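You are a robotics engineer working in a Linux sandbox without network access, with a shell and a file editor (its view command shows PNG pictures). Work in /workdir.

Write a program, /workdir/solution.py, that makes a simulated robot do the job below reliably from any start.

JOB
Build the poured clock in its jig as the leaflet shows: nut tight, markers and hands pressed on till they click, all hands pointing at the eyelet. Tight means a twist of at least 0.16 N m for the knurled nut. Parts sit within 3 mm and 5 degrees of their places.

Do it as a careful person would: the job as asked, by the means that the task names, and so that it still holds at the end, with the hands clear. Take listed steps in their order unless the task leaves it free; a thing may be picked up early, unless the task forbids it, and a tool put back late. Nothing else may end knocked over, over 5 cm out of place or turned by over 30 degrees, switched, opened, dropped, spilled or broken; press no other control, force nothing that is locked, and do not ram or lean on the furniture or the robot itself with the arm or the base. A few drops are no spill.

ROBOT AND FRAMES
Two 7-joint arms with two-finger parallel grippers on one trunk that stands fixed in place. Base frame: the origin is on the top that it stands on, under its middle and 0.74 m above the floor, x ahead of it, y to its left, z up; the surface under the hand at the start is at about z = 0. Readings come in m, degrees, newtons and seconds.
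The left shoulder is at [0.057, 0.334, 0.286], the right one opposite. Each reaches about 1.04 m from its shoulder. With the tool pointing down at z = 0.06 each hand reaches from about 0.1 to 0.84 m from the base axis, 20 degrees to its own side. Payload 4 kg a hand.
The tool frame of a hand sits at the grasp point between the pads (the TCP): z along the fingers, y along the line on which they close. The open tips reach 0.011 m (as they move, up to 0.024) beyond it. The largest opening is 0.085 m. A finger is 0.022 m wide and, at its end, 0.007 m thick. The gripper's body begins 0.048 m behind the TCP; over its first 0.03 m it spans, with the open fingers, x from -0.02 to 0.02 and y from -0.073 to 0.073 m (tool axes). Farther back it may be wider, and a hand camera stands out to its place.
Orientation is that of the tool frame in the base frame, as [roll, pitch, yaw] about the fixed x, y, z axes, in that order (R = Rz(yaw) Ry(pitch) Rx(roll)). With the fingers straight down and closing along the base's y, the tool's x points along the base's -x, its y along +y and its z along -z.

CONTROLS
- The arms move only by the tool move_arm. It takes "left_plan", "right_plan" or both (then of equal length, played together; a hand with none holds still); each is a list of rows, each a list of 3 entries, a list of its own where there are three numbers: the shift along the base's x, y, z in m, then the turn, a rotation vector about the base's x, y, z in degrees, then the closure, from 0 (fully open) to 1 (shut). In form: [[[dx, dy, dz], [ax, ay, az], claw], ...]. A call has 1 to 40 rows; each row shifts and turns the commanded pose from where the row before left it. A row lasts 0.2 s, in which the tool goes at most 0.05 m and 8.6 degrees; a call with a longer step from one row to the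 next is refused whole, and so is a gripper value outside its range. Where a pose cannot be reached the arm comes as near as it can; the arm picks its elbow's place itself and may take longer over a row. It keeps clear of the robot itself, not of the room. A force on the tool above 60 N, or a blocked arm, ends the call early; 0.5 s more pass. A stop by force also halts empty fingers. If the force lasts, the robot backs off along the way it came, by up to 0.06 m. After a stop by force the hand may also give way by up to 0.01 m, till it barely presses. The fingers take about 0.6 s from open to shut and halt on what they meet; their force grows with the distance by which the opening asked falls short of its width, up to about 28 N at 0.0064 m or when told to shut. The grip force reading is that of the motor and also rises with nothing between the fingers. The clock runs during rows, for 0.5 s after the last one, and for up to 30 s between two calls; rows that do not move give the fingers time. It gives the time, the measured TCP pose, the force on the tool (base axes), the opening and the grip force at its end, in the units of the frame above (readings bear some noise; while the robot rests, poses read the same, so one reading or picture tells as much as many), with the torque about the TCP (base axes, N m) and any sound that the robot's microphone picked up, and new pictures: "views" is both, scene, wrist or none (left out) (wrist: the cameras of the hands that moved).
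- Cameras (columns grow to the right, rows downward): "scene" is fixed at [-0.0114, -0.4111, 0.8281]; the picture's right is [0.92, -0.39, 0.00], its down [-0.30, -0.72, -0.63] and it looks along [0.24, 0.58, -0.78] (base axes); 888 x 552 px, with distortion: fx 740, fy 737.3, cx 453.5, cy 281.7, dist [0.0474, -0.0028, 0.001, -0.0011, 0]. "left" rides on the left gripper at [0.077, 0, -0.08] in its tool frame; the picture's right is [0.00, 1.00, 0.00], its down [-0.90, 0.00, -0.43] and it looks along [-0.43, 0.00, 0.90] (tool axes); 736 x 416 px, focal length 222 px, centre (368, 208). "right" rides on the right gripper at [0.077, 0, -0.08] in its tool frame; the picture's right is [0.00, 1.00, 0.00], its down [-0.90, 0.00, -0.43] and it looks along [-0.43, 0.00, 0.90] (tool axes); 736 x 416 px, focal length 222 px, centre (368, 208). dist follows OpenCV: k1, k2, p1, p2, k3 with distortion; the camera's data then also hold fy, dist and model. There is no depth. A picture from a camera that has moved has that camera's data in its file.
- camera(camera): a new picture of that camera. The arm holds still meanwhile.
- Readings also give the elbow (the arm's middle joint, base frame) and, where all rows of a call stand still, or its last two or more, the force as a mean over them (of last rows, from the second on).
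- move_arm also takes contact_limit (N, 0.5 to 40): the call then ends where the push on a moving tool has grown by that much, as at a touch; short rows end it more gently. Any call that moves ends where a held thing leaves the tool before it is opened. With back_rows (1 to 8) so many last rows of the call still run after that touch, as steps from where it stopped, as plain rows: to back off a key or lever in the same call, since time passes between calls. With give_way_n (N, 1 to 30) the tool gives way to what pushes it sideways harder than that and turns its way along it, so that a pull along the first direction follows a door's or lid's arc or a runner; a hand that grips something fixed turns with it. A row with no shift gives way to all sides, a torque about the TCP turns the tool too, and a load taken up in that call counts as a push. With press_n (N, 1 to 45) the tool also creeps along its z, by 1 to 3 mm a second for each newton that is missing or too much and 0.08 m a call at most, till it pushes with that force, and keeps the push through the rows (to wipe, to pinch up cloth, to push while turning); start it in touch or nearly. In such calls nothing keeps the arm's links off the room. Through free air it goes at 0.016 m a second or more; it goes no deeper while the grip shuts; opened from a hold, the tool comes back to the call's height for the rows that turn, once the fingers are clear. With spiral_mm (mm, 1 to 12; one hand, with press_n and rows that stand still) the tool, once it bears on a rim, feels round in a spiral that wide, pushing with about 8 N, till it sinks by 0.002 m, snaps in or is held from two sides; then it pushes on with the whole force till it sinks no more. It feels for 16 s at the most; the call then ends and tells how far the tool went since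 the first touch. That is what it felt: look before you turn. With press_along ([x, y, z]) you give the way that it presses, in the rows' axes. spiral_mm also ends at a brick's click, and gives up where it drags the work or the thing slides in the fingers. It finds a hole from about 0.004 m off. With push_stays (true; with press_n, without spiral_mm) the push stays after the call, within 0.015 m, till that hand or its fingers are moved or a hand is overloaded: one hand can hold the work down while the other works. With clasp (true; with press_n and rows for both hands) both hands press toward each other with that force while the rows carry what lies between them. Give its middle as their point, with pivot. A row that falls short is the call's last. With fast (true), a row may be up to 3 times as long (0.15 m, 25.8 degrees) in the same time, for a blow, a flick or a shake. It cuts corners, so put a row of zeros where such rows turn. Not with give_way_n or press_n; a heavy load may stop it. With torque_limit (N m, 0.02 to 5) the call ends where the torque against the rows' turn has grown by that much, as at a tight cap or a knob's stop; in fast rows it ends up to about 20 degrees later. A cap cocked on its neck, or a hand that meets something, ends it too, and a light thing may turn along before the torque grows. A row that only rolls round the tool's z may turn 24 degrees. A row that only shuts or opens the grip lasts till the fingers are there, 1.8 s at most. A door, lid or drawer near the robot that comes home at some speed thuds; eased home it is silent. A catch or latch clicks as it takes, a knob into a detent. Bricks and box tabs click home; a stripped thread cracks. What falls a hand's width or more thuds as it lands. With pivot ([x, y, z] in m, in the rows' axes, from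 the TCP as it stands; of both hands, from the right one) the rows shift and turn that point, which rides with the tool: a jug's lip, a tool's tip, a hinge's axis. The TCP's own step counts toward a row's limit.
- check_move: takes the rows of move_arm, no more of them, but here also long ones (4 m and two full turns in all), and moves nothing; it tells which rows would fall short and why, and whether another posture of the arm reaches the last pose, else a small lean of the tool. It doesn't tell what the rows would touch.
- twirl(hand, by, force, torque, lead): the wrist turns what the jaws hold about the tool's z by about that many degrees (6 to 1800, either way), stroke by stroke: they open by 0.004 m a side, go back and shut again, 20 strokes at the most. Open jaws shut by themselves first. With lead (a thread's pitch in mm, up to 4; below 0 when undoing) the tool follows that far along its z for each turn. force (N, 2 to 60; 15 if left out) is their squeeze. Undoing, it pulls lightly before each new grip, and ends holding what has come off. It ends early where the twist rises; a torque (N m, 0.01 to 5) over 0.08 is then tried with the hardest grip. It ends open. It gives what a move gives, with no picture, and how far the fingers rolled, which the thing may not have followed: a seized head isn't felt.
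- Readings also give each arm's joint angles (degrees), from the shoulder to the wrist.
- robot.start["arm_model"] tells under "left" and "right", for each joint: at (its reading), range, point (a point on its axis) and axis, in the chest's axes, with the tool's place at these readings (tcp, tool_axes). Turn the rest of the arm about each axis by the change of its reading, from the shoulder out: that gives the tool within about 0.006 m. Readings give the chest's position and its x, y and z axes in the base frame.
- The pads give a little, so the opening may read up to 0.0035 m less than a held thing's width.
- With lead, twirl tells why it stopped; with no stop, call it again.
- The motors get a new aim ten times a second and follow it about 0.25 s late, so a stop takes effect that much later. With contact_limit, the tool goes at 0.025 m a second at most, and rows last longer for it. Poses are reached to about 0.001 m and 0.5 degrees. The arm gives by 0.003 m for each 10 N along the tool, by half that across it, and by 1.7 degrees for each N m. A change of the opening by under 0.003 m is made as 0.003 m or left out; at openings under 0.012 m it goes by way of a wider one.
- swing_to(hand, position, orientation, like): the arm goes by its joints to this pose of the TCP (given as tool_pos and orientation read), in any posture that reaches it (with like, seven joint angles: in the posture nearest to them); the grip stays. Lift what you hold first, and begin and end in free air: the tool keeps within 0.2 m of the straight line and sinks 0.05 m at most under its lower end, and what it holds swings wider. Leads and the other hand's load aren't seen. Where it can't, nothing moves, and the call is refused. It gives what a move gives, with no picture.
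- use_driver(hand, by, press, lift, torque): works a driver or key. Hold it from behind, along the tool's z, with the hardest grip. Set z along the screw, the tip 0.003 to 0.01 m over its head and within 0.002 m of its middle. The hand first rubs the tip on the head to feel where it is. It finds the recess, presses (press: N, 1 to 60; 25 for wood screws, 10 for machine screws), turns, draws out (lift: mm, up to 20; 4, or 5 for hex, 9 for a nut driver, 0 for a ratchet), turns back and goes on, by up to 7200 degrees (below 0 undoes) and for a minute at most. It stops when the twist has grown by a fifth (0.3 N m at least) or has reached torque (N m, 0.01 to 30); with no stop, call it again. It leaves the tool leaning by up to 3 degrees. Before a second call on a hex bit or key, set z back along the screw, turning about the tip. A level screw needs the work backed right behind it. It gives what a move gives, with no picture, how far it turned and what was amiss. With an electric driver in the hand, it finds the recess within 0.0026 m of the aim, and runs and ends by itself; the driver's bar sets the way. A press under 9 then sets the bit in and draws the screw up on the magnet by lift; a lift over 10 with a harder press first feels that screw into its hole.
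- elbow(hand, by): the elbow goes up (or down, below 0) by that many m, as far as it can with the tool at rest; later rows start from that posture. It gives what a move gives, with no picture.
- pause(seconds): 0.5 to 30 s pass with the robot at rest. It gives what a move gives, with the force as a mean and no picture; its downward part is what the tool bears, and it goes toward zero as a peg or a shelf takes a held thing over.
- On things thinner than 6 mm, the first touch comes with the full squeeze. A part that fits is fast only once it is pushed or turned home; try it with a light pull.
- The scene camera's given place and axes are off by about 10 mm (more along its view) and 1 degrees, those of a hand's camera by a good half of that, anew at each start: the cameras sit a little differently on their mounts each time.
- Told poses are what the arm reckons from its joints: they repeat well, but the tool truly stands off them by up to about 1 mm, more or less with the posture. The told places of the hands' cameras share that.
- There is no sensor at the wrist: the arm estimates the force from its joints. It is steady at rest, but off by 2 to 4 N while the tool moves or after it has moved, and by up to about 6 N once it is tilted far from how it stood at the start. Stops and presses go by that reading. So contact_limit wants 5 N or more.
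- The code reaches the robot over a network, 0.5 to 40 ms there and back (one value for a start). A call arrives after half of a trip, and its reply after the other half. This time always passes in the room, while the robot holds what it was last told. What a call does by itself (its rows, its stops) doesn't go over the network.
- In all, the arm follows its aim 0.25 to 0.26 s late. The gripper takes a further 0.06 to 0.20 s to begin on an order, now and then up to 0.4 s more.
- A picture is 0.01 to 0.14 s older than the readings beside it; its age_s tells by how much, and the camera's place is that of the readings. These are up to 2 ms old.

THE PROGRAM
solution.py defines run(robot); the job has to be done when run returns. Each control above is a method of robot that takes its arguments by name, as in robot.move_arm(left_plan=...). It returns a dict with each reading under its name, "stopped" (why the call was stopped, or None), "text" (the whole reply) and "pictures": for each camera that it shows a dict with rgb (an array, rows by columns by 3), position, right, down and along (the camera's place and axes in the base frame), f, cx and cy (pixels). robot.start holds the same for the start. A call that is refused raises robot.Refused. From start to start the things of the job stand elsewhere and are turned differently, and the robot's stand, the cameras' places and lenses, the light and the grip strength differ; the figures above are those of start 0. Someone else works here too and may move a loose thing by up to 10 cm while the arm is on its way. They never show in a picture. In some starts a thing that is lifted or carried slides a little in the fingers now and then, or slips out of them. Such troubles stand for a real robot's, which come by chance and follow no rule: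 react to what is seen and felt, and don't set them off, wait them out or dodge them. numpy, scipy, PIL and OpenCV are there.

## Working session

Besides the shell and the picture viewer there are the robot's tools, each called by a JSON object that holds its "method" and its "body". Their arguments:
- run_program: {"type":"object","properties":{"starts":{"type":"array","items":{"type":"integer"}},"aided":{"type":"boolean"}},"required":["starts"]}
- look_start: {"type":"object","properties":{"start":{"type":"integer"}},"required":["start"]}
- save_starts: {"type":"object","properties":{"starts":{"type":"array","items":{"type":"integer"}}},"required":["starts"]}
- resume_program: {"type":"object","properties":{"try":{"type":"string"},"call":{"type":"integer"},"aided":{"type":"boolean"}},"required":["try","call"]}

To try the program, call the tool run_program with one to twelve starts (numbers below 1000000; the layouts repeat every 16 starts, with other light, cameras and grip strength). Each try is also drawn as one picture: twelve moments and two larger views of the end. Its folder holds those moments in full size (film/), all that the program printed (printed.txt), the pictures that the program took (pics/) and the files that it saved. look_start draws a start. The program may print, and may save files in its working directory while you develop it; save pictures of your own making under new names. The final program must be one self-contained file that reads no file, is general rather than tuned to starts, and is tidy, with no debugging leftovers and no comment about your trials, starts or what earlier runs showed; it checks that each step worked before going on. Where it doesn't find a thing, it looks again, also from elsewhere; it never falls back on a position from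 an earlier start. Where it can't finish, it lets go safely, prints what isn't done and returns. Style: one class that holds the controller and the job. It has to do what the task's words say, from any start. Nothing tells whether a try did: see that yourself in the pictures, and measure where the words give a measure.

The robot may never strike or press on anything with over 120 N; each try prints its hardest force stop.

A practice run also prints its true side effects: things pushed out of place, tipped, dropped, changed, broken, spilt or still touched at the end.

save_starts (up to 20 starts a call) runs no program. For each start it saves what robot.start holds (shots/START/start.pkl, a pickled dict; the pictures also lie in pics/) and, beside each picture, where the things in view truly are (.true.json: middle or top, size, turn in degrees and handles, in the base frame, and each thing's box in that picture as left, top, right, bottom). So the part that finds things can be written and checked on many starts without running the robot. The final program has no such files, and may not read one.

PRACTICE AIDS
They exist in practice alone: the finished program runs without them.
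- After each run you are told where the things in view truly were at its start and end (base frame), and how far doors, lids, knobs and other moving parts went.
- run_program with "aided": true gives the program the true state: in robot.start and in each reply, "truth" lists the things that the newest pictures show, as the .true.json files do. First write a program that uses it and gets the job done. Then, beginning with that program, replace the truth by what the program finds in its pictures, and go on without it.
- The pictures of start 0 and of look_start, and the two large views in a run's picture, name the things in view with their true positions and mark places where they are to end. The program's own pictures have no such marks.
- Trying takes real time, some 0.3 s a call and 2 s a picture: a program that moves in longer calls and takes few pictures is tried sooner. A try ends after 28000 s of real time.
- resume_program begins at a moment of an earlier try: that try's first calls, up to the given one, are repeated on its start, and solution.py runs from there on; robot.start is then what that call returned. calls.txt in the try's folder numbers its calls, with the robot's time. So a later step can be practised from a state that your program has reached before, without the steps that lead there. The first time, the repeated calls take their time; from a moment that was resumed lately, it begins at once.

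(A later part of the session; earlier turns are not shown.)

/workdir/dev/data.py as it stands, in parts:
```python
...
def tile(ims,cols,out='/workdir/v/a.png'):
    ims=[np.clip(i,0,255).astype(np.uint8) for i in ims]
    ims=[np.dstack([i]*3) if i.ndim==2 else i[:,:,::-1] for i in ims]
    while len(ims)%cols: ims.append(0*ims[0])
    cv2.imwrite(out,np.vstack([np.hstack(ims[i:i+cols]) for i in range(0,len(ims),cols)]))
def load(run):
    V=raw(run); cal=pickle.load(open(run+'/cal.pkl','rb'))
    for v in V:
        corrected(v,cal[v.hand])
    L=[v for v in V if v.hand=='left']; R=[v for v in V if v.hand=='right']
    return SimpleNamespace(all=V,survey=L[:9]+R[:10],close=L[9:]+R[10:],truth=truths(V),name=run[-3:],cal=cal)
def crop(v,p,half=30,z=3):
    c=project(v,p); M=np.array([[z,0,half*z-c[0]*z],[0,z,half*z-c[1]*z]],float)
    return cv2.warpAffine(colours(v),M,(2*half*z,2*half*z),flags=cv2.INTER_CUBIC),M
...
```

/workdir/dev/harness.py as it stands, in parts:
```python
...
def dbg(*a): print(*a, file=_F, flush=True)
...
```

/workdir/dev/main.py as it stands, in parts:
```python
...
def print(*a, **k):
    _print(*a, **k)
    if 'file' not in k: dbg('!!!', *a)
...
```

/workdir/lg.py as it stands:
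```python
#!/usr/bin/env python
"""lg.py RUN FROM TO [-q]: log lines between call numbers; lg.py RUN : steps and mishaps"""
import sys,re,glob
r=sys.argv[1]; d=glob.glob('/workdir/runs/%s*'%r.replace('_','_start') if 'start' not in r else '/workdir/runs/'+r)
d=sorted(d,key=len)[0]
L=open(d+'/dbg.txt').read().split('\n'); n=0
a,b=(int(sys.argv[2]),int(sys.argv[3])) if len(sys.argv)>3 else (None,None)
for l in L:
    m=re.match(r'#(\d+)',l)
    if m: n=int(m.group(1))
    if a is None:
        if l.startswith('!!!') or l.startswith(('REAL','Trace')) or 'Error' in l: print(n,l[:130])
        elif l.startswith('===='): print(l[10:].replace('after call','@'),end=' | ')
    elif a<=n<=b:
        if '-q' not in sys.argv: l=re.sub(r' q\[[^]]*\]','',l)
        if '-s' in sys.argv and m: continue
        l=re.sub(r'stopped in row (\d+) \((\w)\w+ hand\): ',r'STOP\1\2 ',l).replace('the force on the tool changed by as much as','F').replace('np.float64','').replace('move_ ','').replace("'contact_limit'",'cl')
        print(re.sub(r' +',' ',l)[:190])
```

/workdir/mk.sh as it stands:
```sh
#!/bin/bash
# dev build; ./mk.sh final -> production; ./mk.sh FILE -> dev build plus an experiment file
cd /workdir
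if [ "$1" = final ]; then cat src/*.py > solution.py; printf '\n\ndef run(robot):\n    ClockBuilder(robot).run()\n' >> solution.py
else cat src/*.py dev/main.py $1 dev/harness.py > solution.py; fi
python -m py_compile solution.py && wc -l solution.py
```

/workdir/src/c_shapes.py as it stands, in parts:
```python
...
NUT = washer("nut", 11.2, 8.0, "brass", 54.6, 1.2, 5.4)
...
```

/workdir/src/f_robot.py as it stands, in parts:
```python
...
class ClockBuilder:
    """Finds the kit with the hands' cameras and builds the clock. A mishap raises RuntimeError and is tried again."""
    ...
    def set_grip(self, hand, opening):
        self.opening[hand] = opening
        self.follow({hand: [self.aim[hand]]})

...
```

```bash
cd /workdir && cp solution.py dev/sol_031.py; ./st.py 031 300; for r in 47 52; do grep -B7 -m1 "left the fingers" runs/031_start$r/dbg.txt | cut -c1-230; done;  grep -B5 -m1 "left the fingers" runs/031_start42/dbg.txt | cut -c1-230
```

```text
031_start39 BUILT nut ....150S.........80S5S5S retries 18 | 
031_start42 BUILT nut ..60S86S..24S....56S....142S15S5S retries 26 | 105 STOP | 105 THE SMALL MARKER LEFT THE FINGERS. | 362 None:large | 466 top22T | 631 top22T | 727 THE SECOND HAND DOES NOT GO ON.
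031_start44 BUILT nut 15S......100S110S30S.61S.28S63S99S14S..57S112S8S5S retries 21 | 415 top22T
031_start45 BUILT nut 27S32S.............80S59S7S9S retries 27 | 333 top22T | 561 THE SMALL MARKER DOES NOT GO ON. | 571 None:small
031_start46 BUILT nut ..............87S5S5S retries 28 | 12 swing
031_start47 FAILED nut  retries 0 | 104 STOP | 104 THE MOVEMENT LEFT THE FINGERS. | 176 A MOVEMENT WAS NOT FOUND. | 250 A MOVEMENT WAS NOT FOUND. | 324 A MOVEMENT WAS NOT FOUND. | 398 A MOVEMENT WAS NOT FOUND. | 472 A MOVEMENT WAS NOT FOUND. | 546 A MOVEMENT WAS NOT FOUND. | 620 GAVE UP: A MOVEMENT WAS NOT FOUND. NOT DONE: MOVEMENT, R
031_start48 BUILT nut 136S.....63S........11S11S3S retries 27 | 365 THE FINGERS MISSED THE LARGE MARKER. | 369 None:large
031_start49 BUILT nut ............92S.127S10S8S retries 13 | 375 top22T | 495 swing
031_start51 BUILT nut .119S8S106S.....41S31S...16S..40S31S144S8S55S4S21S retries 28 | 357 top22T | 617 THE HOUR HAND DOES NOT GO ON.
031_start52 FAILED nut  retries 0 | 117 STOP | 117 THE MOVEMENT LEFT THE FINGERS. | 189 A MOVEMENT WAS NOT FOUND. | 263 A MOVEMENT WAS NOT FOUND. | 337 A MOVEMENT WAS NOT FOUND. | 411 A MOVEMENT WAS NOT FOUND. | 485 A MOVEMENT WAS NOT FOUND. | 559 A MOVEMENT WAS NOT FOUND. | 633 GAVE UP: A MOVEMENT WAS NOT FOUND. NOT DONE: MOVEMENT, R
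  * confirm movement [421.2 243.5  -0. ] ax[-0. -0.  1.] yaw41.9 q0.44 -> (array([-0.7,  0.3, -0. ]), np.float64(0.5)) TRUE [420. 243.  27.] tilt0 yaw-138.0
#99 t156 move_ l [421.4 242.4  49.4] [ 180    0 -138] w76.3 F[ 0.1 -0.6  1.6] q[  4  34 -13 119  16  28 109] {'contact_limit': 10} 
#100 t158 move_ l [420.9 242.9  27.5] [ 180    0 -138] w76.3 F[-0.7 -1.2  2.2] q[  5  37 -12 120  17  24 108] {'contact_limit': 6} 
#101 t159 move_ l [420.9 242.9  27.8] [ 180    0 -138] w56.0 F[-0.7 -1.8  1.8] q[  5  37 -12 120  17  24 108]  
#102 t160 move_ l [421.  243.1  88.1] [ 180    0 -138] w56.0 F[-0.7 -1.3  0.2] q[  1  29 -16 118  14  35 111]  
  * picked movement mount w56.0 force 22.5
#104 t162 move_ l [373.6 179.  134.5] [ 180    0 -152] w0.0 F[0.  0.7 0. ] q[  7  22 -24 118  14  42 112]  ['stopped in row 5 (left hand): the held thing left the tool; the commanded pose is now the measured one']
!!! Trying again: the movement left the fingers.
  * confirm movement [361.6 388.3  -0. ] ax[ 0. -0.  1.] yaw32.5 q0.48 -> (array([ 0.2,  1.2, -0. ]), np.float64(0.47)) TRUE [362. 389.  27.] tilt0 yaw-57.0
#112 t175 move_ l [364.5 389.7  49.5] [180   0 -57] w75.6 F[-0.9 -0.9  0.1] q[-10  29   2 131  -3  20  71] {'contact_limit': 10} 
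#113 t177 move_ l [364.2 389.8  27.1] [180   0 -57] w75.6 F[-1.1 -1.5 -0.2] q[-10  33   1 132  -3  15  71] {'contact_limit': 6} 
#114 t179 move_ l [364.3 389.8  27.3] [180   0 -57] w56.0 F[-1.2 -1.6  0. ] q[-10  33   1 132  -3  15  71]  
#115 t180 move_ l [364.2 389.8  88.3] [180   0 -57] w56.0 F[-1.4 -1.9  1.3] q[-10  22   2 129  -2  28  70]  
  * picked movement mount w56.0 force 25.3
#117 t182 move_ l [345.8 211.3 134.5] [-180    0  -27] w0.0 F[-2.6 -2.2 -0.6] q[ 44  17  27 126 -12  40  18]  ['stopped in row 8 (left hand): the held thing left the tool; the commanded pose is now the measured one']
!!! Trying again: the movement left the fingers.
#101 t154 move_ l [ 315.2 -151.9   31.6] [180   0 -90] w20.0 F[0.5 1.5 0.7] q[58 50 -7 84  7 46 23] {'contact_limit': 6} 
#102 t155 move_ l [ 315.2 -151.9   31.5] [180   0 -90] w12.3 F[0.6 1.4 0.6] q[58 50 -7 84  7 46 23]  
#103 t156 move_ l [ 314.6 -151.8   92.4] [180   0 -90] w12.3 F[3.1 0.4 0.2] q[58 44 -8 82  7 54 23]  
  * picked small marker mount w12.3 force 32.4
#105 t159 move_ l [ 460.  -107.1   71.1] [180   0 -90] w0.0 F[2.1 1.1 0.5] q[44 52 -7 71  6 58 38]  ['stopped in row 11 (left hand): the held thing left the tool; the commanded pose is now the measured one']
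!!! Trying again: the small marker left the fingers.
```

```bash
cd /workdir && cat > /tmp/t.py <<'E'
exec(open('/workdir/dev/data.py').read())
ims=[]
for r,p in ((47,(406,239,16)),(52,(371,260,70))):
    run='/workdir/runs/031_start%d'%r
    n0=[int(l.split()[0][1:]) for l in open(run+'/dbg.txt') if 'left the tool' in l][0]
    V=[v for v in load(run).all if n0<v.n<n0+16][:4]
    print([t for t in V[0].truth if 'movement' in t['name']])
    ims+=[crop(v,np.array(p,float),80,2)[0] for v in V]
tile(ims,4)
E
python /tmp/t.py
```

```text
[{'name': 'clock movement', 'centre': [0.406, 0.239, 0.016], 'size': [0.056, 0.056, 0.055], 'yaw': -145.0, 'tilt': 125, 'foot_top_z': [-0.022, 0.055]}]
[{'name': 'clock movement', 'centre': [0.371, 0.26, 0.078], 'size': [0.056, 0.056, 0.055], 'yaw': -28.0, 'tilt': 0, 'foot_top_z': [0.051, 0.106]}]
```

View /workdir/v/a.png

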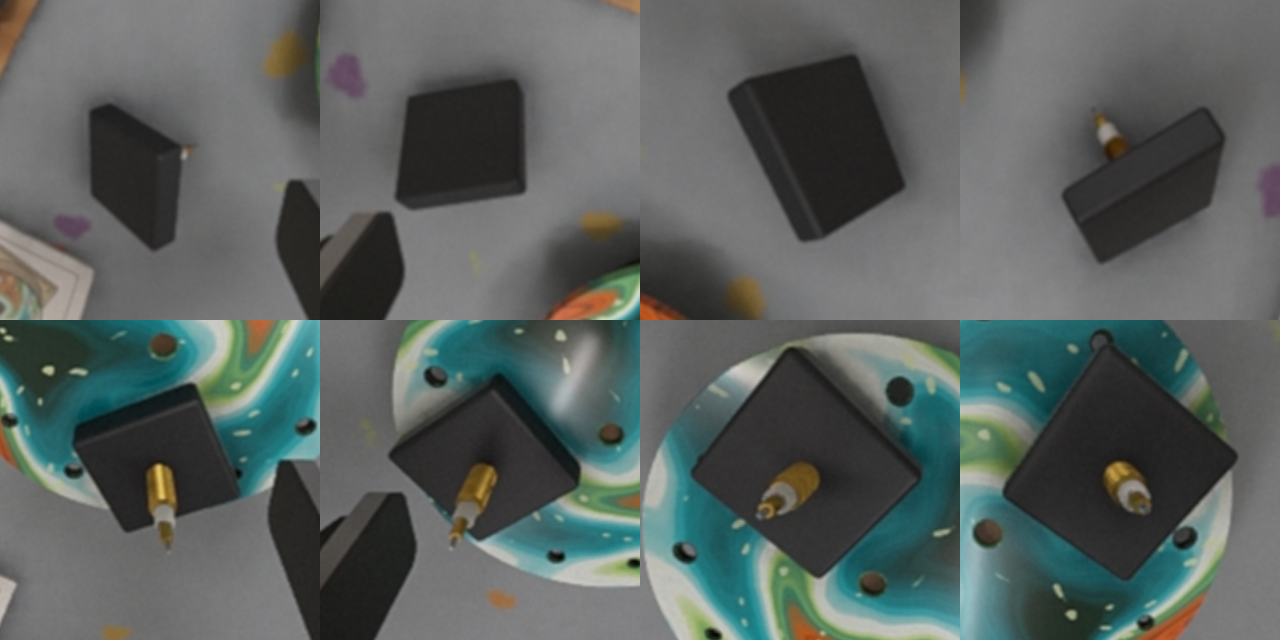

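```bash
cd /workdir
./lg.py 031_51 | tr '|' '\n' | grep "tighten\|marker 12"; ./lg.py 031_51 215 262 -q | grep -v "w31\.\|w32\." | cut -c1-140 | head -30
cat > dev/x20.py <<'E'
_roll = ClockBuilder.roll
def roll(self, hand, angle, step, **options):
    t0 = self.state[hand + '_wrist_torque'][2]
    r = _roll(self, hand, angle, step, **options)
    if options:
        t1 = self.state[hand + '_wrist_torque'][2]
        if not r[1]:
            w, _ = _roll(self, hand, 8, 2)
            t2 = self.state[hand + '_wrist_torque'][2]
            self.set_grip(hand, NUT.width + 9)
            dbg('  * TORQUE stop at %.0f: before %.3f after %.3f loaded %.3f released %.3f went %.1f' % (r[0], t0, t1, t2, self.state[hand + '_wrist_torque'][2], w))
        else: dbg('  * TORQUE free: before %.3f after %.3f' % (t0, t1))
    return r
ClockBuilder.roll = roll
E
./mk.sh dev/x20.py; echo "031_start51 7" > dev/resume.txt; echo 7 > dev/last.txt
```

```text
 7 tightening the nut @ 186 t=273 
 8 marker 12 @ 317 t=465 
#215 t317 r [315.5 -49.5 79.8] [180 1 -20] w22.6 F[-1.9 -0.6 0.6] q[ 11 43 -54 116 48 47 -113] {'torque_limit': 0.2} 
#219 t323 r [315.6 -49.7 80.2] [180 0 130] w22.6 F[ 1. 0.4 -0.5] q[ 2 67 -86 116 71 77 16] 
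#220 t326 r [315.8 -49.7 80. ] [180 1 -20] w22.6 F[-0.5 -1.2 -1.7] q[ 8 47 -61 115 53 52 -118] {'torque_limit': 0.2} 
#224 t332 r [315.6 -49.2 81. ] [-180 0 130] w22.6 F[0.2 0.4 0.4] q[ 2 68 -87 115 71 78 16] 
#225 t335 r [315.5 -49.2 80.5] [-180 1 -20] w22.6 F[-1.7 -1.3 0.1] q[ 7 48 -63 116 55 54 -120] {'torque_limit': 0.2} 
#229 t341 r [315.9 -49.7 80.7] [-180 0 130] w22.9 F[ 0.5 -1.5 -0.2] q[ 2 69 -88 115 72 80 15] 
#230 t345 r [315.3 -49.2 80.4] [-180 1 -20] w22.6 F[-2.3 -0.8 -0.2] q[ 6 49 -65 116 56 55 -121] {'torque_limit': 0.2} 
#234 t351 r [315.7 -49.9 80.4] [180 0 130] w22.9 F[-0.2 -2.1 0. ] q[ 2 70 -89 116 73 81 14] 
#235 t354 r [315.4 -49.2 80.2] [180 1 -20] w22.9 F[-2.2 -0.6 0.1] q[ 5 51 -67 115 58 57 -122] {'torque_limit': 0.2} 
#239 t359 r [315.9 -49.6 80.5] [-180 0 130] w22.9 F[-0.3 -1.5 0.4] q[ 2 71 -90 116 73 82 14] 
#240 t361 r [315.6 -49.7 80.4] [-180 0 89] w22.9 F[ 0.4 -0.5 0.1] q[ 2 66 -85 115 70 76 -25] {'torque_limit': 0.2} ['STOP5r the torque grew 
#244 t365 r [315.9 -49.9 80. ] [180 0 119] w22.9 F[ 0.6 -0.5 1.1] q[ 2 71 -90 116 73 82 2] 
#245 t366 r [315.5 -49.8 79.6] [180 0 88] w22.9 F[ 1. 0.3 -1.8] q[ 2 68 -86 116 71 78 -27] {'torque_limit': 0.2} ['STOP4r the torque grew by
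#249 t370 r [315.8 -49.7 80.6] [-180 0 118] w22.9 F[ 3. -0.8 -0.8] q[ 2 72 -91 116 74 84 1] 
#250 t374 r [315.3 -49.4 80.6] [180 0 -32] w22.9 F[-2. 1.2 -0.6] q[ 4 54 -71 116 61 60 -138] {'torque_limit': 0.2} 
#254 t379 r [315.6 -49.9 80.7] [180 0 118] w22.9 F[-0.2 -0.4 1.2] q[ 2 74 -92 116 74 85 0] 
#255 t382 r [315.1 -49.5 80.3] [180 0 -32] w22.9 F[-1.4 -0.5 0.6] q[ 4 55 -73 116 62 62 -139] {'torque_limit': 0.2} 
#259 t388 r [315.8 -49.7 81. ] [-180 0 118] w22.6 F[-0.9 -2.2 0.8] q[ 2 75 -94 115 74 87 0] 
#260 t391 r [315.2 -49.5 80.5] [-180 1 -33] w22.6 F[-1.4 -0.8 -0.3] q[ 3 57 -75 116 63 64 -140] {'torque_limit': 0.2} 
1595 solution.py
```

```bash
cd /workdir && ls && cat mk.sh && ls dev && wc -l src/*.py
```

```text
__pycache__
dev
inv.sh
lg.py
mk.sh
pics
runs
shots
solution.py
src
src_v1
src_v2
src_v3
st.py
start0
tl.py
v
#!/bin/bash
# dev build; ./mk.sh final -> production; ./mk.sh FILE -> dev build plus an experiment file
cd /workdir
if [ "$1" = final ]; then cat src/*.py > solution.py; printf '\n\ndef run(robot):\n    ClockBuilder(robot).run()\n' >> solution.py
else cat src/*.py dev/main.py $1 dev/harness.py > solution.py; fi
python -m py_compile solution.py && wc -l solution.py
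ba.py
ba0.pkl
base0.py
base1.py
data.py
e.py
e1.py
e2.py
e3.py
e4.py
e5.py
e6.py
e7.py
e8.py
e9.py
ed.py
harness.py
last.txt
m1.py
m2.py
m3.py
main.py
matches.pkl
resume.txt
sheet.py
sol_031.py
survey0.py
survey1.py
t.py
t1.py
t2.py
t_cal.py
t_geo.py
t_inv.py
t_map.py
t_mark.py
t_parts.py
t_pin.py
t_show.py
t_spots.py
t_true.py
vis.py
x1.py
x2.py
x20.py
  167 src/a_head.py
  156 src/b_camera.py
  141 src/c_shapes.py
  236 src/d_find.py
   66 src/e_grasps.py
  705 src/f_robot.py
 1471 total
```

```bash
cd /workdir && cat dev/x20.py; cat dev/resume.txt dev/last.txt
```

```text
_roll = ClockBuilder.roll
def roll(self, hand, angle, step, **options):
    t0 = self.state[hand + '_wrist_torque'][2]
    r = _roll(self, hand, angle, step, **options)
    if options:
        t1 = self.state[hand + '_wrist_torque'][2]
        if not r[1]:
            w, _ = _roll(self, hand, 8, 2)
            t2 = self.state[hand + '_wrist_torque'][2]
            self.set_grip(hand, NUT.width + 9)
            dbg('  * TORQUE stop at %.0f: before %.3f after %.3f loaded %.3f released %.3f went %.1f' % (r[0], t0, t1, t2, self.state[hand + '_wrist_torque'][2], w))
        else: dbg('  * TORQUE free: before %.3f after %.3f' % (t0, t1))
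    return r
ClockBuilder.roll = roll
031_start51 7
7
```

```bash
cd /workdir && cat src/a_head.py src/b_camera.py
```

```text
"""Builds the poured clock in its jig. Lengths are in mm and angles in degrees throughout."""
from contextlib import suppress
from functools import lru_cache
from types import SimpleNamespace

import cv2
import numpy as np
from scipy import ndimage
from scipy.optimize import least_squares
from scipy.spatial.transform import Rotation

HANDS = ("left", "right")
SIDE = {"left": 1, "right": -1}
OTHER = {"left": "right", "right": "left"}
UP = np.array([0.0, 0.0, 1.0])
FULL_OPENING = 85.0
CAMERA = np.array([77.0, 0.0, -80.0])
TRAVEL_Z = 135.0
BENCH_LOW, BENCH_HIGH, BENCH_CELL = np.array([-60.0, -620.0]), np.array([660.0, 560.0]), 2.0
CLUTTER_HEIGHT = 18.0
LEAFLET_SLOPE = 0.58
SURE, CERTAIN = 0.3, 0.4


# ---------------------------------------------------------------- geometry

def rot(axis, angle):
    cos, sin = np.cos(np.radians(angle)), np.sin(np.radians(angle))
    return np.array({"x": [[1, 0, 0], [0, cos, -sin], [0, sin, cos]], "y": [[cos, 0, sin], [0, 1, 0], [-sin, 0, cos]],
                     "z": [[cos, -sin, 0], [sin, cos, 0], [0, 0, 1]]}[axis])


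def frame(position, axes=np.eye(3)):
    pose = np.eye(4)
    pose[:3, :3], pose[:3, 3] = axes, position
    return pose


def shifted(pose, by):
    return frame(pose[:3, 3] + by, pose[:3, :3])


def at_height(pose, z):
    return shifted(pose, UP * (z - pose[2, 3]))


def turned(pose, angle):
    return frame(pose[:3, 3], rot("z", angle) @ pose[:3, :3])


def backed(pose, by):
    return shifted(pose, -by * pose[:3, 2])


def apply(pose, points):
    return np.asarray(points, float) @ pose[:3, :3].T + pose[:3, 3]


def unit(vectors):
    return vectors / (np.linalg.norm(vectors, axis=-1, keepdims=True) + 1e-12)


def wrap(angle, period=360.0):
    return (angle + period / 2) % period - period / 2


def bearing(vector):
    return np.degrees(np.arctan2(vector[1], vector[0]))


def toward(angle):
    return np.array([np.cos(np.radians(angle)), np.sin(np.radians(angle)), 0.0])


def apart(a, b):
    """Distance between two places, seen from above."""
    return float(np.hypot(a[0] - b[0], a[1] - b[1]))


def tool_axes(heading, lean=0.0):
    """Fingers down, the camera looking along the heading; a lean points the fingers that way too."""
    return rot("z", heading) @ rot("y", -lean) @ np.diag([-1.0, 1.0, -1.0])


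def fingertip(opening):
    """How far the tips reach beyond the TCP."""
    return 10.8 + 0.955 * (np.sqrt(57.12 ** 2 - (opening / 2 - 4.9) ** 2) - 43.0)


def grip_pose(point, heading, width, lean=0.0, inset=11.0):
    """The tool pose whose pads end level with the point; their far edge lies inset beyond it."""
    axes = tool_axes(heading, lean)
    return frame(point + inset * toward(heading) - axes @ [-11, 0, fingertip(width)], axes)


def arm_from(model, chest):
    """The arm as a shoulder, an elbow and a wrist, from the robot's own description."""
    points, axes = np.array(model["point"]) * 1000, np.array(model["axis"])

    def span(first, last, along):
        return abs((last - first) @ axes[along])

    chain, signs = np.eye(3), []
    for name, axis, angle in zip("zyzyzyz", axes, model["at"]):
        signs.append(np.sign(chain[:, "xyz".index(name)] @ axis))
        chain = chain @ rot(name, signs[-1] * angle)
    return SimpleNamespace(shoulder=chest + [*points[0, :2], points[1, 2]], upper=span(points[1], points[3], 2),
                           fore=span(points[3], points[5], 4),
                           hand=span(points[5], np.array(model["tcp"]) * 1000, 6), signs=np.array(signs),
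                           flange=chain.T @ np.array(model["tool_axes"]).T, limits=np.array(model["range"]))


def wrist_of(arm, pose):
    """Where the wrist lies from the shoulder."""
    return pose[:3, 3] - arm.hand * pose[:3, 2] - arm.shoulder


def within_reach(arm, pose, nearest=0.0):
    """The pose, shifted level till the wrist is neither nearer the shoulder than that nor stretched out."""
    wrist = wrist_of(arm, pose)
    radius = np.hypot(*wrist[:2])
    farthest = np.sqrt(max(0, (0.97 * (arm.upper + arm.fore)) ** 2 - wrist[2] ** 2))
    return shifted(pose, unit(wrist * [1, 1, 0]) * (min(max(radius, nearest), farthest) - radius))


def postures(arm, pose):
    """The joint angles that reach a pose, each with a cost that grows near limits and singularities."""
    reach = wrist_of(arm, pose)
    distance = np.linalg.norm(reach)
    bend = (distance ** 2 - arm.upper ** 2 - arm.fore ** 2) / (2 * arm.upper * arm.fore)
    if not np.cos(np.radians(arm.limits[3, 1] - 2)) < bend < np.cos(np.radians(26)):
        return []
    elbow = np.degrees(np.arccos(bend))
    opening = np.degrees(np.arctan2(arm.fore * np.sin(np.radians(elbow)), arm.upper + arm.fore * bend))
    upright = rot("z", bearing(reach)) @ rot("y", np.degrees(np.arccos(reach[2] / distance)) - opening)
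    swivels = np.repeat([0, 25, -25, 50, -50], 2)
    upper = Rotation.from_rotvec(np.outer(swivels, unit(reach)), degrees=True).as_matrix() @ upright
    wrist = (upper @ rot("y", elbow)).transpose(0, 2, 1) @ pose[:3, :3] @ arm.flange.T
    first, second = (np.degrees([np.arctan2(m[:, 1, 2], m[:, 0, 2]), np.arccos(np.clip(m[:, 2, 2], -1, 1)),
                                 np.arctan2(m[:, 2, 1], -m[:, 2, 0])]).T for m in (upper, wrist))
    second[1::2] = second[1::2] * [1, -1, 1] + [180, 0, 180]
    joints = wrap(arm.signs * np.c_[first, np.full(len(first), elbow), second])
    margins = np.minimum(joints - arm.limits[:, 0], arm.limits[:, 1] - joints)
    costs = (2 * (np.maximum(0, 1 - margins / [40, 20, 40, 8, 50, 20, 70]) ** 2).sum(1) + (swivels / 60) ** 2
             + 2 * np.maximum(0, 1 - abs(joints[:, 5]) / 30) + (joints[:, 4] / 150) ** 2 + max(0, 45 - elbow) / 8)
    return [(costs[i], joints[i]) for i in np.argsort(costs) if margins[i].min() > 2]


def heading_of(pose):
    return bearing(pose[:3, 1]) - 90


def blend(start, goal, share):
    turn = Rotation.from_matrix(goal[:3, :3] @ start[:3, :3].T).as_rotvec()
    return frame(start[:3, 3] + share * (goal[:3, 3] - start[:3, 3]),
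                 Rotation.from_rotvec(share * turn).as_matrix() @ start[:3, :3])


def between(start, goal, step, spin=None, least=1):
    """Evenly spaced poses after start up to goal; spin says how far to turn about the vertical."""
    if spin is None:
        spin = wrap(heading_of(goal) - heading_of(start))
    unspun = turned(goal, -spin)
    tilt = np.degrees(Rotation.from_matrix(unspun[:3, :3] @ start[:3, :3].T).magnitude())
    distance = np.linalg.norm(goal[:3, 3] - start[:3, 3])
    count = int(np.ceil(max(least, distance / step - 1e-6, np.hypot(spin, tilt) / 8 - 1e-6)))
    return [turned(blend(start, unspun, n / count), spin * n / count) for n in range(1, count + 1)]


# ---------------------------------------------------------------- pictures

def gripper_boxes(opening):
    """The gripper as convex blocks, each given by its corners in the tool frame."""
    tip, gap = fingertip(opening), opening / 2
    blocks = [[(x, y, z) for x in (-20, 20) for y, z in ((-73, -48), (73, -48), (-45, -110), (45, -110))]]
    for side in (-1, 1):
        blocks.append([(x, side * y, z) for x in (-11, 11)
                       for y, z in ((gap, tip), (gap + 7, tip), (gap, tip - 38), (gap + 15, tip - 38))])
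        blocks.append([(x, side * y, z) for x in (-19, 19)
                       for y, z in ((gap, tip - 38), (gap + 24, tip - 38), (8, -48), (73, -48))])
    return np.array(blocks, float)


def view_from(picture, camera, tool, opening):
    """A picture with its camera as the robot tells it, and the pose and opening of the hand that took it."""
    axes = Rotation.from_matrix(np.array([picture[key] for key in ("right", "down", "along")]).T).as_matrix()
    told = frame(np.array(picture["position"]) * 1000, axes)
    view = SimpleNamespace(raw=np.ascontiguousarray(picture["rgb"]), told=told, tool=tool, opening=opening,
                           f=picture["f"], centre=np.array([picture["cx"], picture["cy"]]) - 0.5)
    return corrected(view, camera)


def corrected(view, camera):
    """Applies what is known of the camera: its mount, its arm's offset and its colour cast."""
    view.pose = view.told @ camera.mount
    hidden = np.zeros(view.raw.shape[:2], np.uint8)
    for block in gripper_boxes(view.opening):
        corners = project(view, apply(view.tool, np.maximum(block, [-99, -99, -85])))
        cv2.fillConvexPoly(hidden, cv2.convexHull(np.clip(corners, -3000, 3000).astype(np.int32)), 1)
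    view.clear = 1 - cv2.dilate(hidden, np.ones((5, 5)), borderValue=1)
    view.pose = shifted(view.pose, -camera.offset)
    view.balance = np.diag(128 / camera.grey)
    view.maps = {}
    return view


def colours(view):
    return cv2.transform(view.raw.astype(np.float32), view.balance)


def project(view, points):
    local = (np.asarray(points, float) - view.pose[:3, 3]) @ view.pose[:3, :3]
    return local[..., :2] / np.maximum(local[..., 2:], 1.0) * view.f + view.centre


def sample(image, pixels, method=cv2.INTER_LINEAR):
    """The image at any array of pixel places; zero outside it."""
    flat = np.clip(pixels, -10, 10000).astype(np.float32).reshape(-1, 2)
    padded = np.concatenate([flat, np.zeros((512 - len(flat) % 512, 2), np.float32)]).reshape(-1, 512, 2)
    values = cv2.remap(image, padded, None, method).reshape(-1, *image.shape[2:])[:len(flat)]
    return values.reshape(pixels.shape[:-1] + image.shape[2:])


def match_features(views):
    """For each spot seen in two views: the views' numbers and the rays to it in the cameras' axes."""
    sift, matcher = cv2.SIFT_create(contrastThreshold=0.015, enable_precise_upscale=True), cv2.BFMatcher()
    features = []
    for view in views:
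        points, looks = sift.detectAndCompute(view.raw.mean(2).astype(np.uint8), view.clear)
        small = [i for i, point in enumerate(points) if point.size < 10]
        flat = (np.array([points[i].pt for i in small]) - view.centre) / view.f
        features.append((unit(np.c_[flat, np.ones(len(flat))]), looks[small]))
    pairs = np.array([(i, j, *features[i][0][best.queryIdx], *features[j][0][best.trainIdx])
                      for i in range(len(views)) for j in range(i)
                      if np.linalg.norm(views[i].told[:3, 3] - views[j].told[:3, 3]) > 40
                      for best, second in matcher.knnMatch(features[i][1], features[j][1], k=2)
                      if best.distance < 0.75 * second.distance])
    pairs = pairs[np.linalg.norm(pairs[:, 2:5] - pairs[:, 5:], axis=1) > 0.03]
    return pairs[:, :2].astype(int), pairs[:, 2:].reshape(-1, 2, 3)


def nudge(x):
    """The small motion that three shifts and a rotation vector stand for."""
    return frame(x[:3], Rotation.from_rotvec(x[3:6], degrees=True).as_matrix())


def measure_camera(views):
    """The mount and colour cast of a hand's camera, from spots that its views have in common."""
    numbers, rays = match_features(views)
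    told = np.array([view.told for view in views])

    def lines(x):
        poses = (told @ nudge(x))[numbers]
        return poses[..., :3, 3], np.einsum("npij,npj->npi", poses[..., :3, :3], rays)

    def misses(x):
        origins, ways = lines(x)
        normals = np.cross((origins[:, 1] - origins[:, 0])[:, None], ways)
        return views[0].f * (normals[:, 0] * ways[:, 1]).sum(1) / np.linalg.norm(normals, axis=(1, 2))

    x, spread = np.zeros(6), np.array([12, 12, 16, 0.8, 0.8, 0.8])
    for scale in (6, 3, 1.5, 0.6):
        x = least_squares(lambda x: np.r_[np.arctan(misses(x) / scale), x / spread], x, x_scale=spread, max_nfev=30).x
    origins, ways = lines(x)
    good = (abs(misses(x)) < 0.7) & ((ways[:, 0] * ways[:, 1]).sum(1) < 0.97)
    across = np.eye(3) - ways[good, :, :, None] * ways[good, :, None, :]
    spots = np.linalg.solve(across.sum(1), np.einsum("npij,npj->ni", across, origins[good])[..., None])[..., 0]
    pixels = np.concatenate([view.raw[view.clear > 0][::9] for view in views]).astype(float)
    plain = np.ptp(pixels, axis=1) < 0.22 * pixels.max(1)
    return SimpleNamespace(mount=nudge(x), offset=np.zeros(3), grey=np.median(pixels[plain], 0), spots=spots)


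def edge_field(image, blur=0.8):
    """Edge direction at twice its angle, with a length from 0 to 1 that tells how clear the edge is."""
    smooth = cv2.GaussianBlur(image, (0, 0), blur)
    dx, dy = (cv2.Sobel(smooth, cv2.CV_32F, a, 1 - a, scale=0.125) for a in (1, 0))
    xx, yy, xy = (cv2.transform(product, np.ones((1, 3))) for product in (dx * dx, dy * dy, dx * dy))
    return np.dstack([xx - yy, 2 * xy]) / (xx + yy + 80 / blur)[..., None]


def ramp(values, low, high):
    return np.clip((values - low) / (high - low), 0, 1)


def worth_of_pixels(view):
    """Falls with the distance to the bench and the slant of the sight line; zero on the gripper."""
    rows, columns = np.indices(view.clear.shape)
    rays = np.dstack([columns - view.centre[0], rows - view.centre[1], np.full(rows.shape, view.f)])
    steep = np.maximum(0, -unit(rays) @ view.pose[2, :3])
    return view.clear * (200 / view.pose[2, 3] * steep ** 2) ** 2


def tint_map(view, name):
    """How well each pixel fits the named tint, from 0 to 1."""
    red, green, blue = cv2.split(cv2.GaussianBlur(colours(view), (0, 0), 0.7) + 1)
    light = (red + green + blue) / 3
    typical = np.median(light[view.clear > 0])
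    if name == "black":
        return ramp(np.maximum(red, green) / typical, 0.8, 0.6) * ramp(blue / red, 0.6, 0.8)
    if name == "brass":
        return ramp(blue / green, 0.7, 0.55) * ramp(green / red, 0.6, 0.72) * ramp(green / red, 1.12, 1.04)
    if name == "red":
        return ramp(green / red, 0.56, 0.42) * ramp(blue / green, 0.65, 0.85)
    if name == "wood":
        return ramp(blue / red, 0.8, 0.65) * ramp(green / red, 0.5, 0.6) * ramp(green / red, 0.98, 0.9)
    plain = ramp(np.ptp([red, green, blue], axis=0) / light, 0.26, 0.12)
    if name == "plain":
        return plain
    contrast = light / (2.0 * cv2.medianBlur(np.clip(light / 2, 0, 255).astype(np.uint8), 45) + 1)
    if name == "white":
        return plain * ramp(contrast, 1.05, 1.3)
    return plain * ramp(contrast, 1.22, 1.12) * ramp(light / typical, 0.4, 0.55)


def layer(view, name):
    """The view's edges, the worth of its pixels or one of its tints, worked out once and kept in bytes."""
    if name not in view.maps:
        image = edge_field(colours(view)) if name == "edges" else worth_of_pixels(view) if name == "worth" \
            else tint_map(view, name)
        step = float(abs(image).max()) / 127 + 1e-9
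        view.maps[name] = np.round(image / step).astype(np.int8), step
    image, step = view.maps[name]
    return np.multiply(image, step, dtype=np.float32)
```

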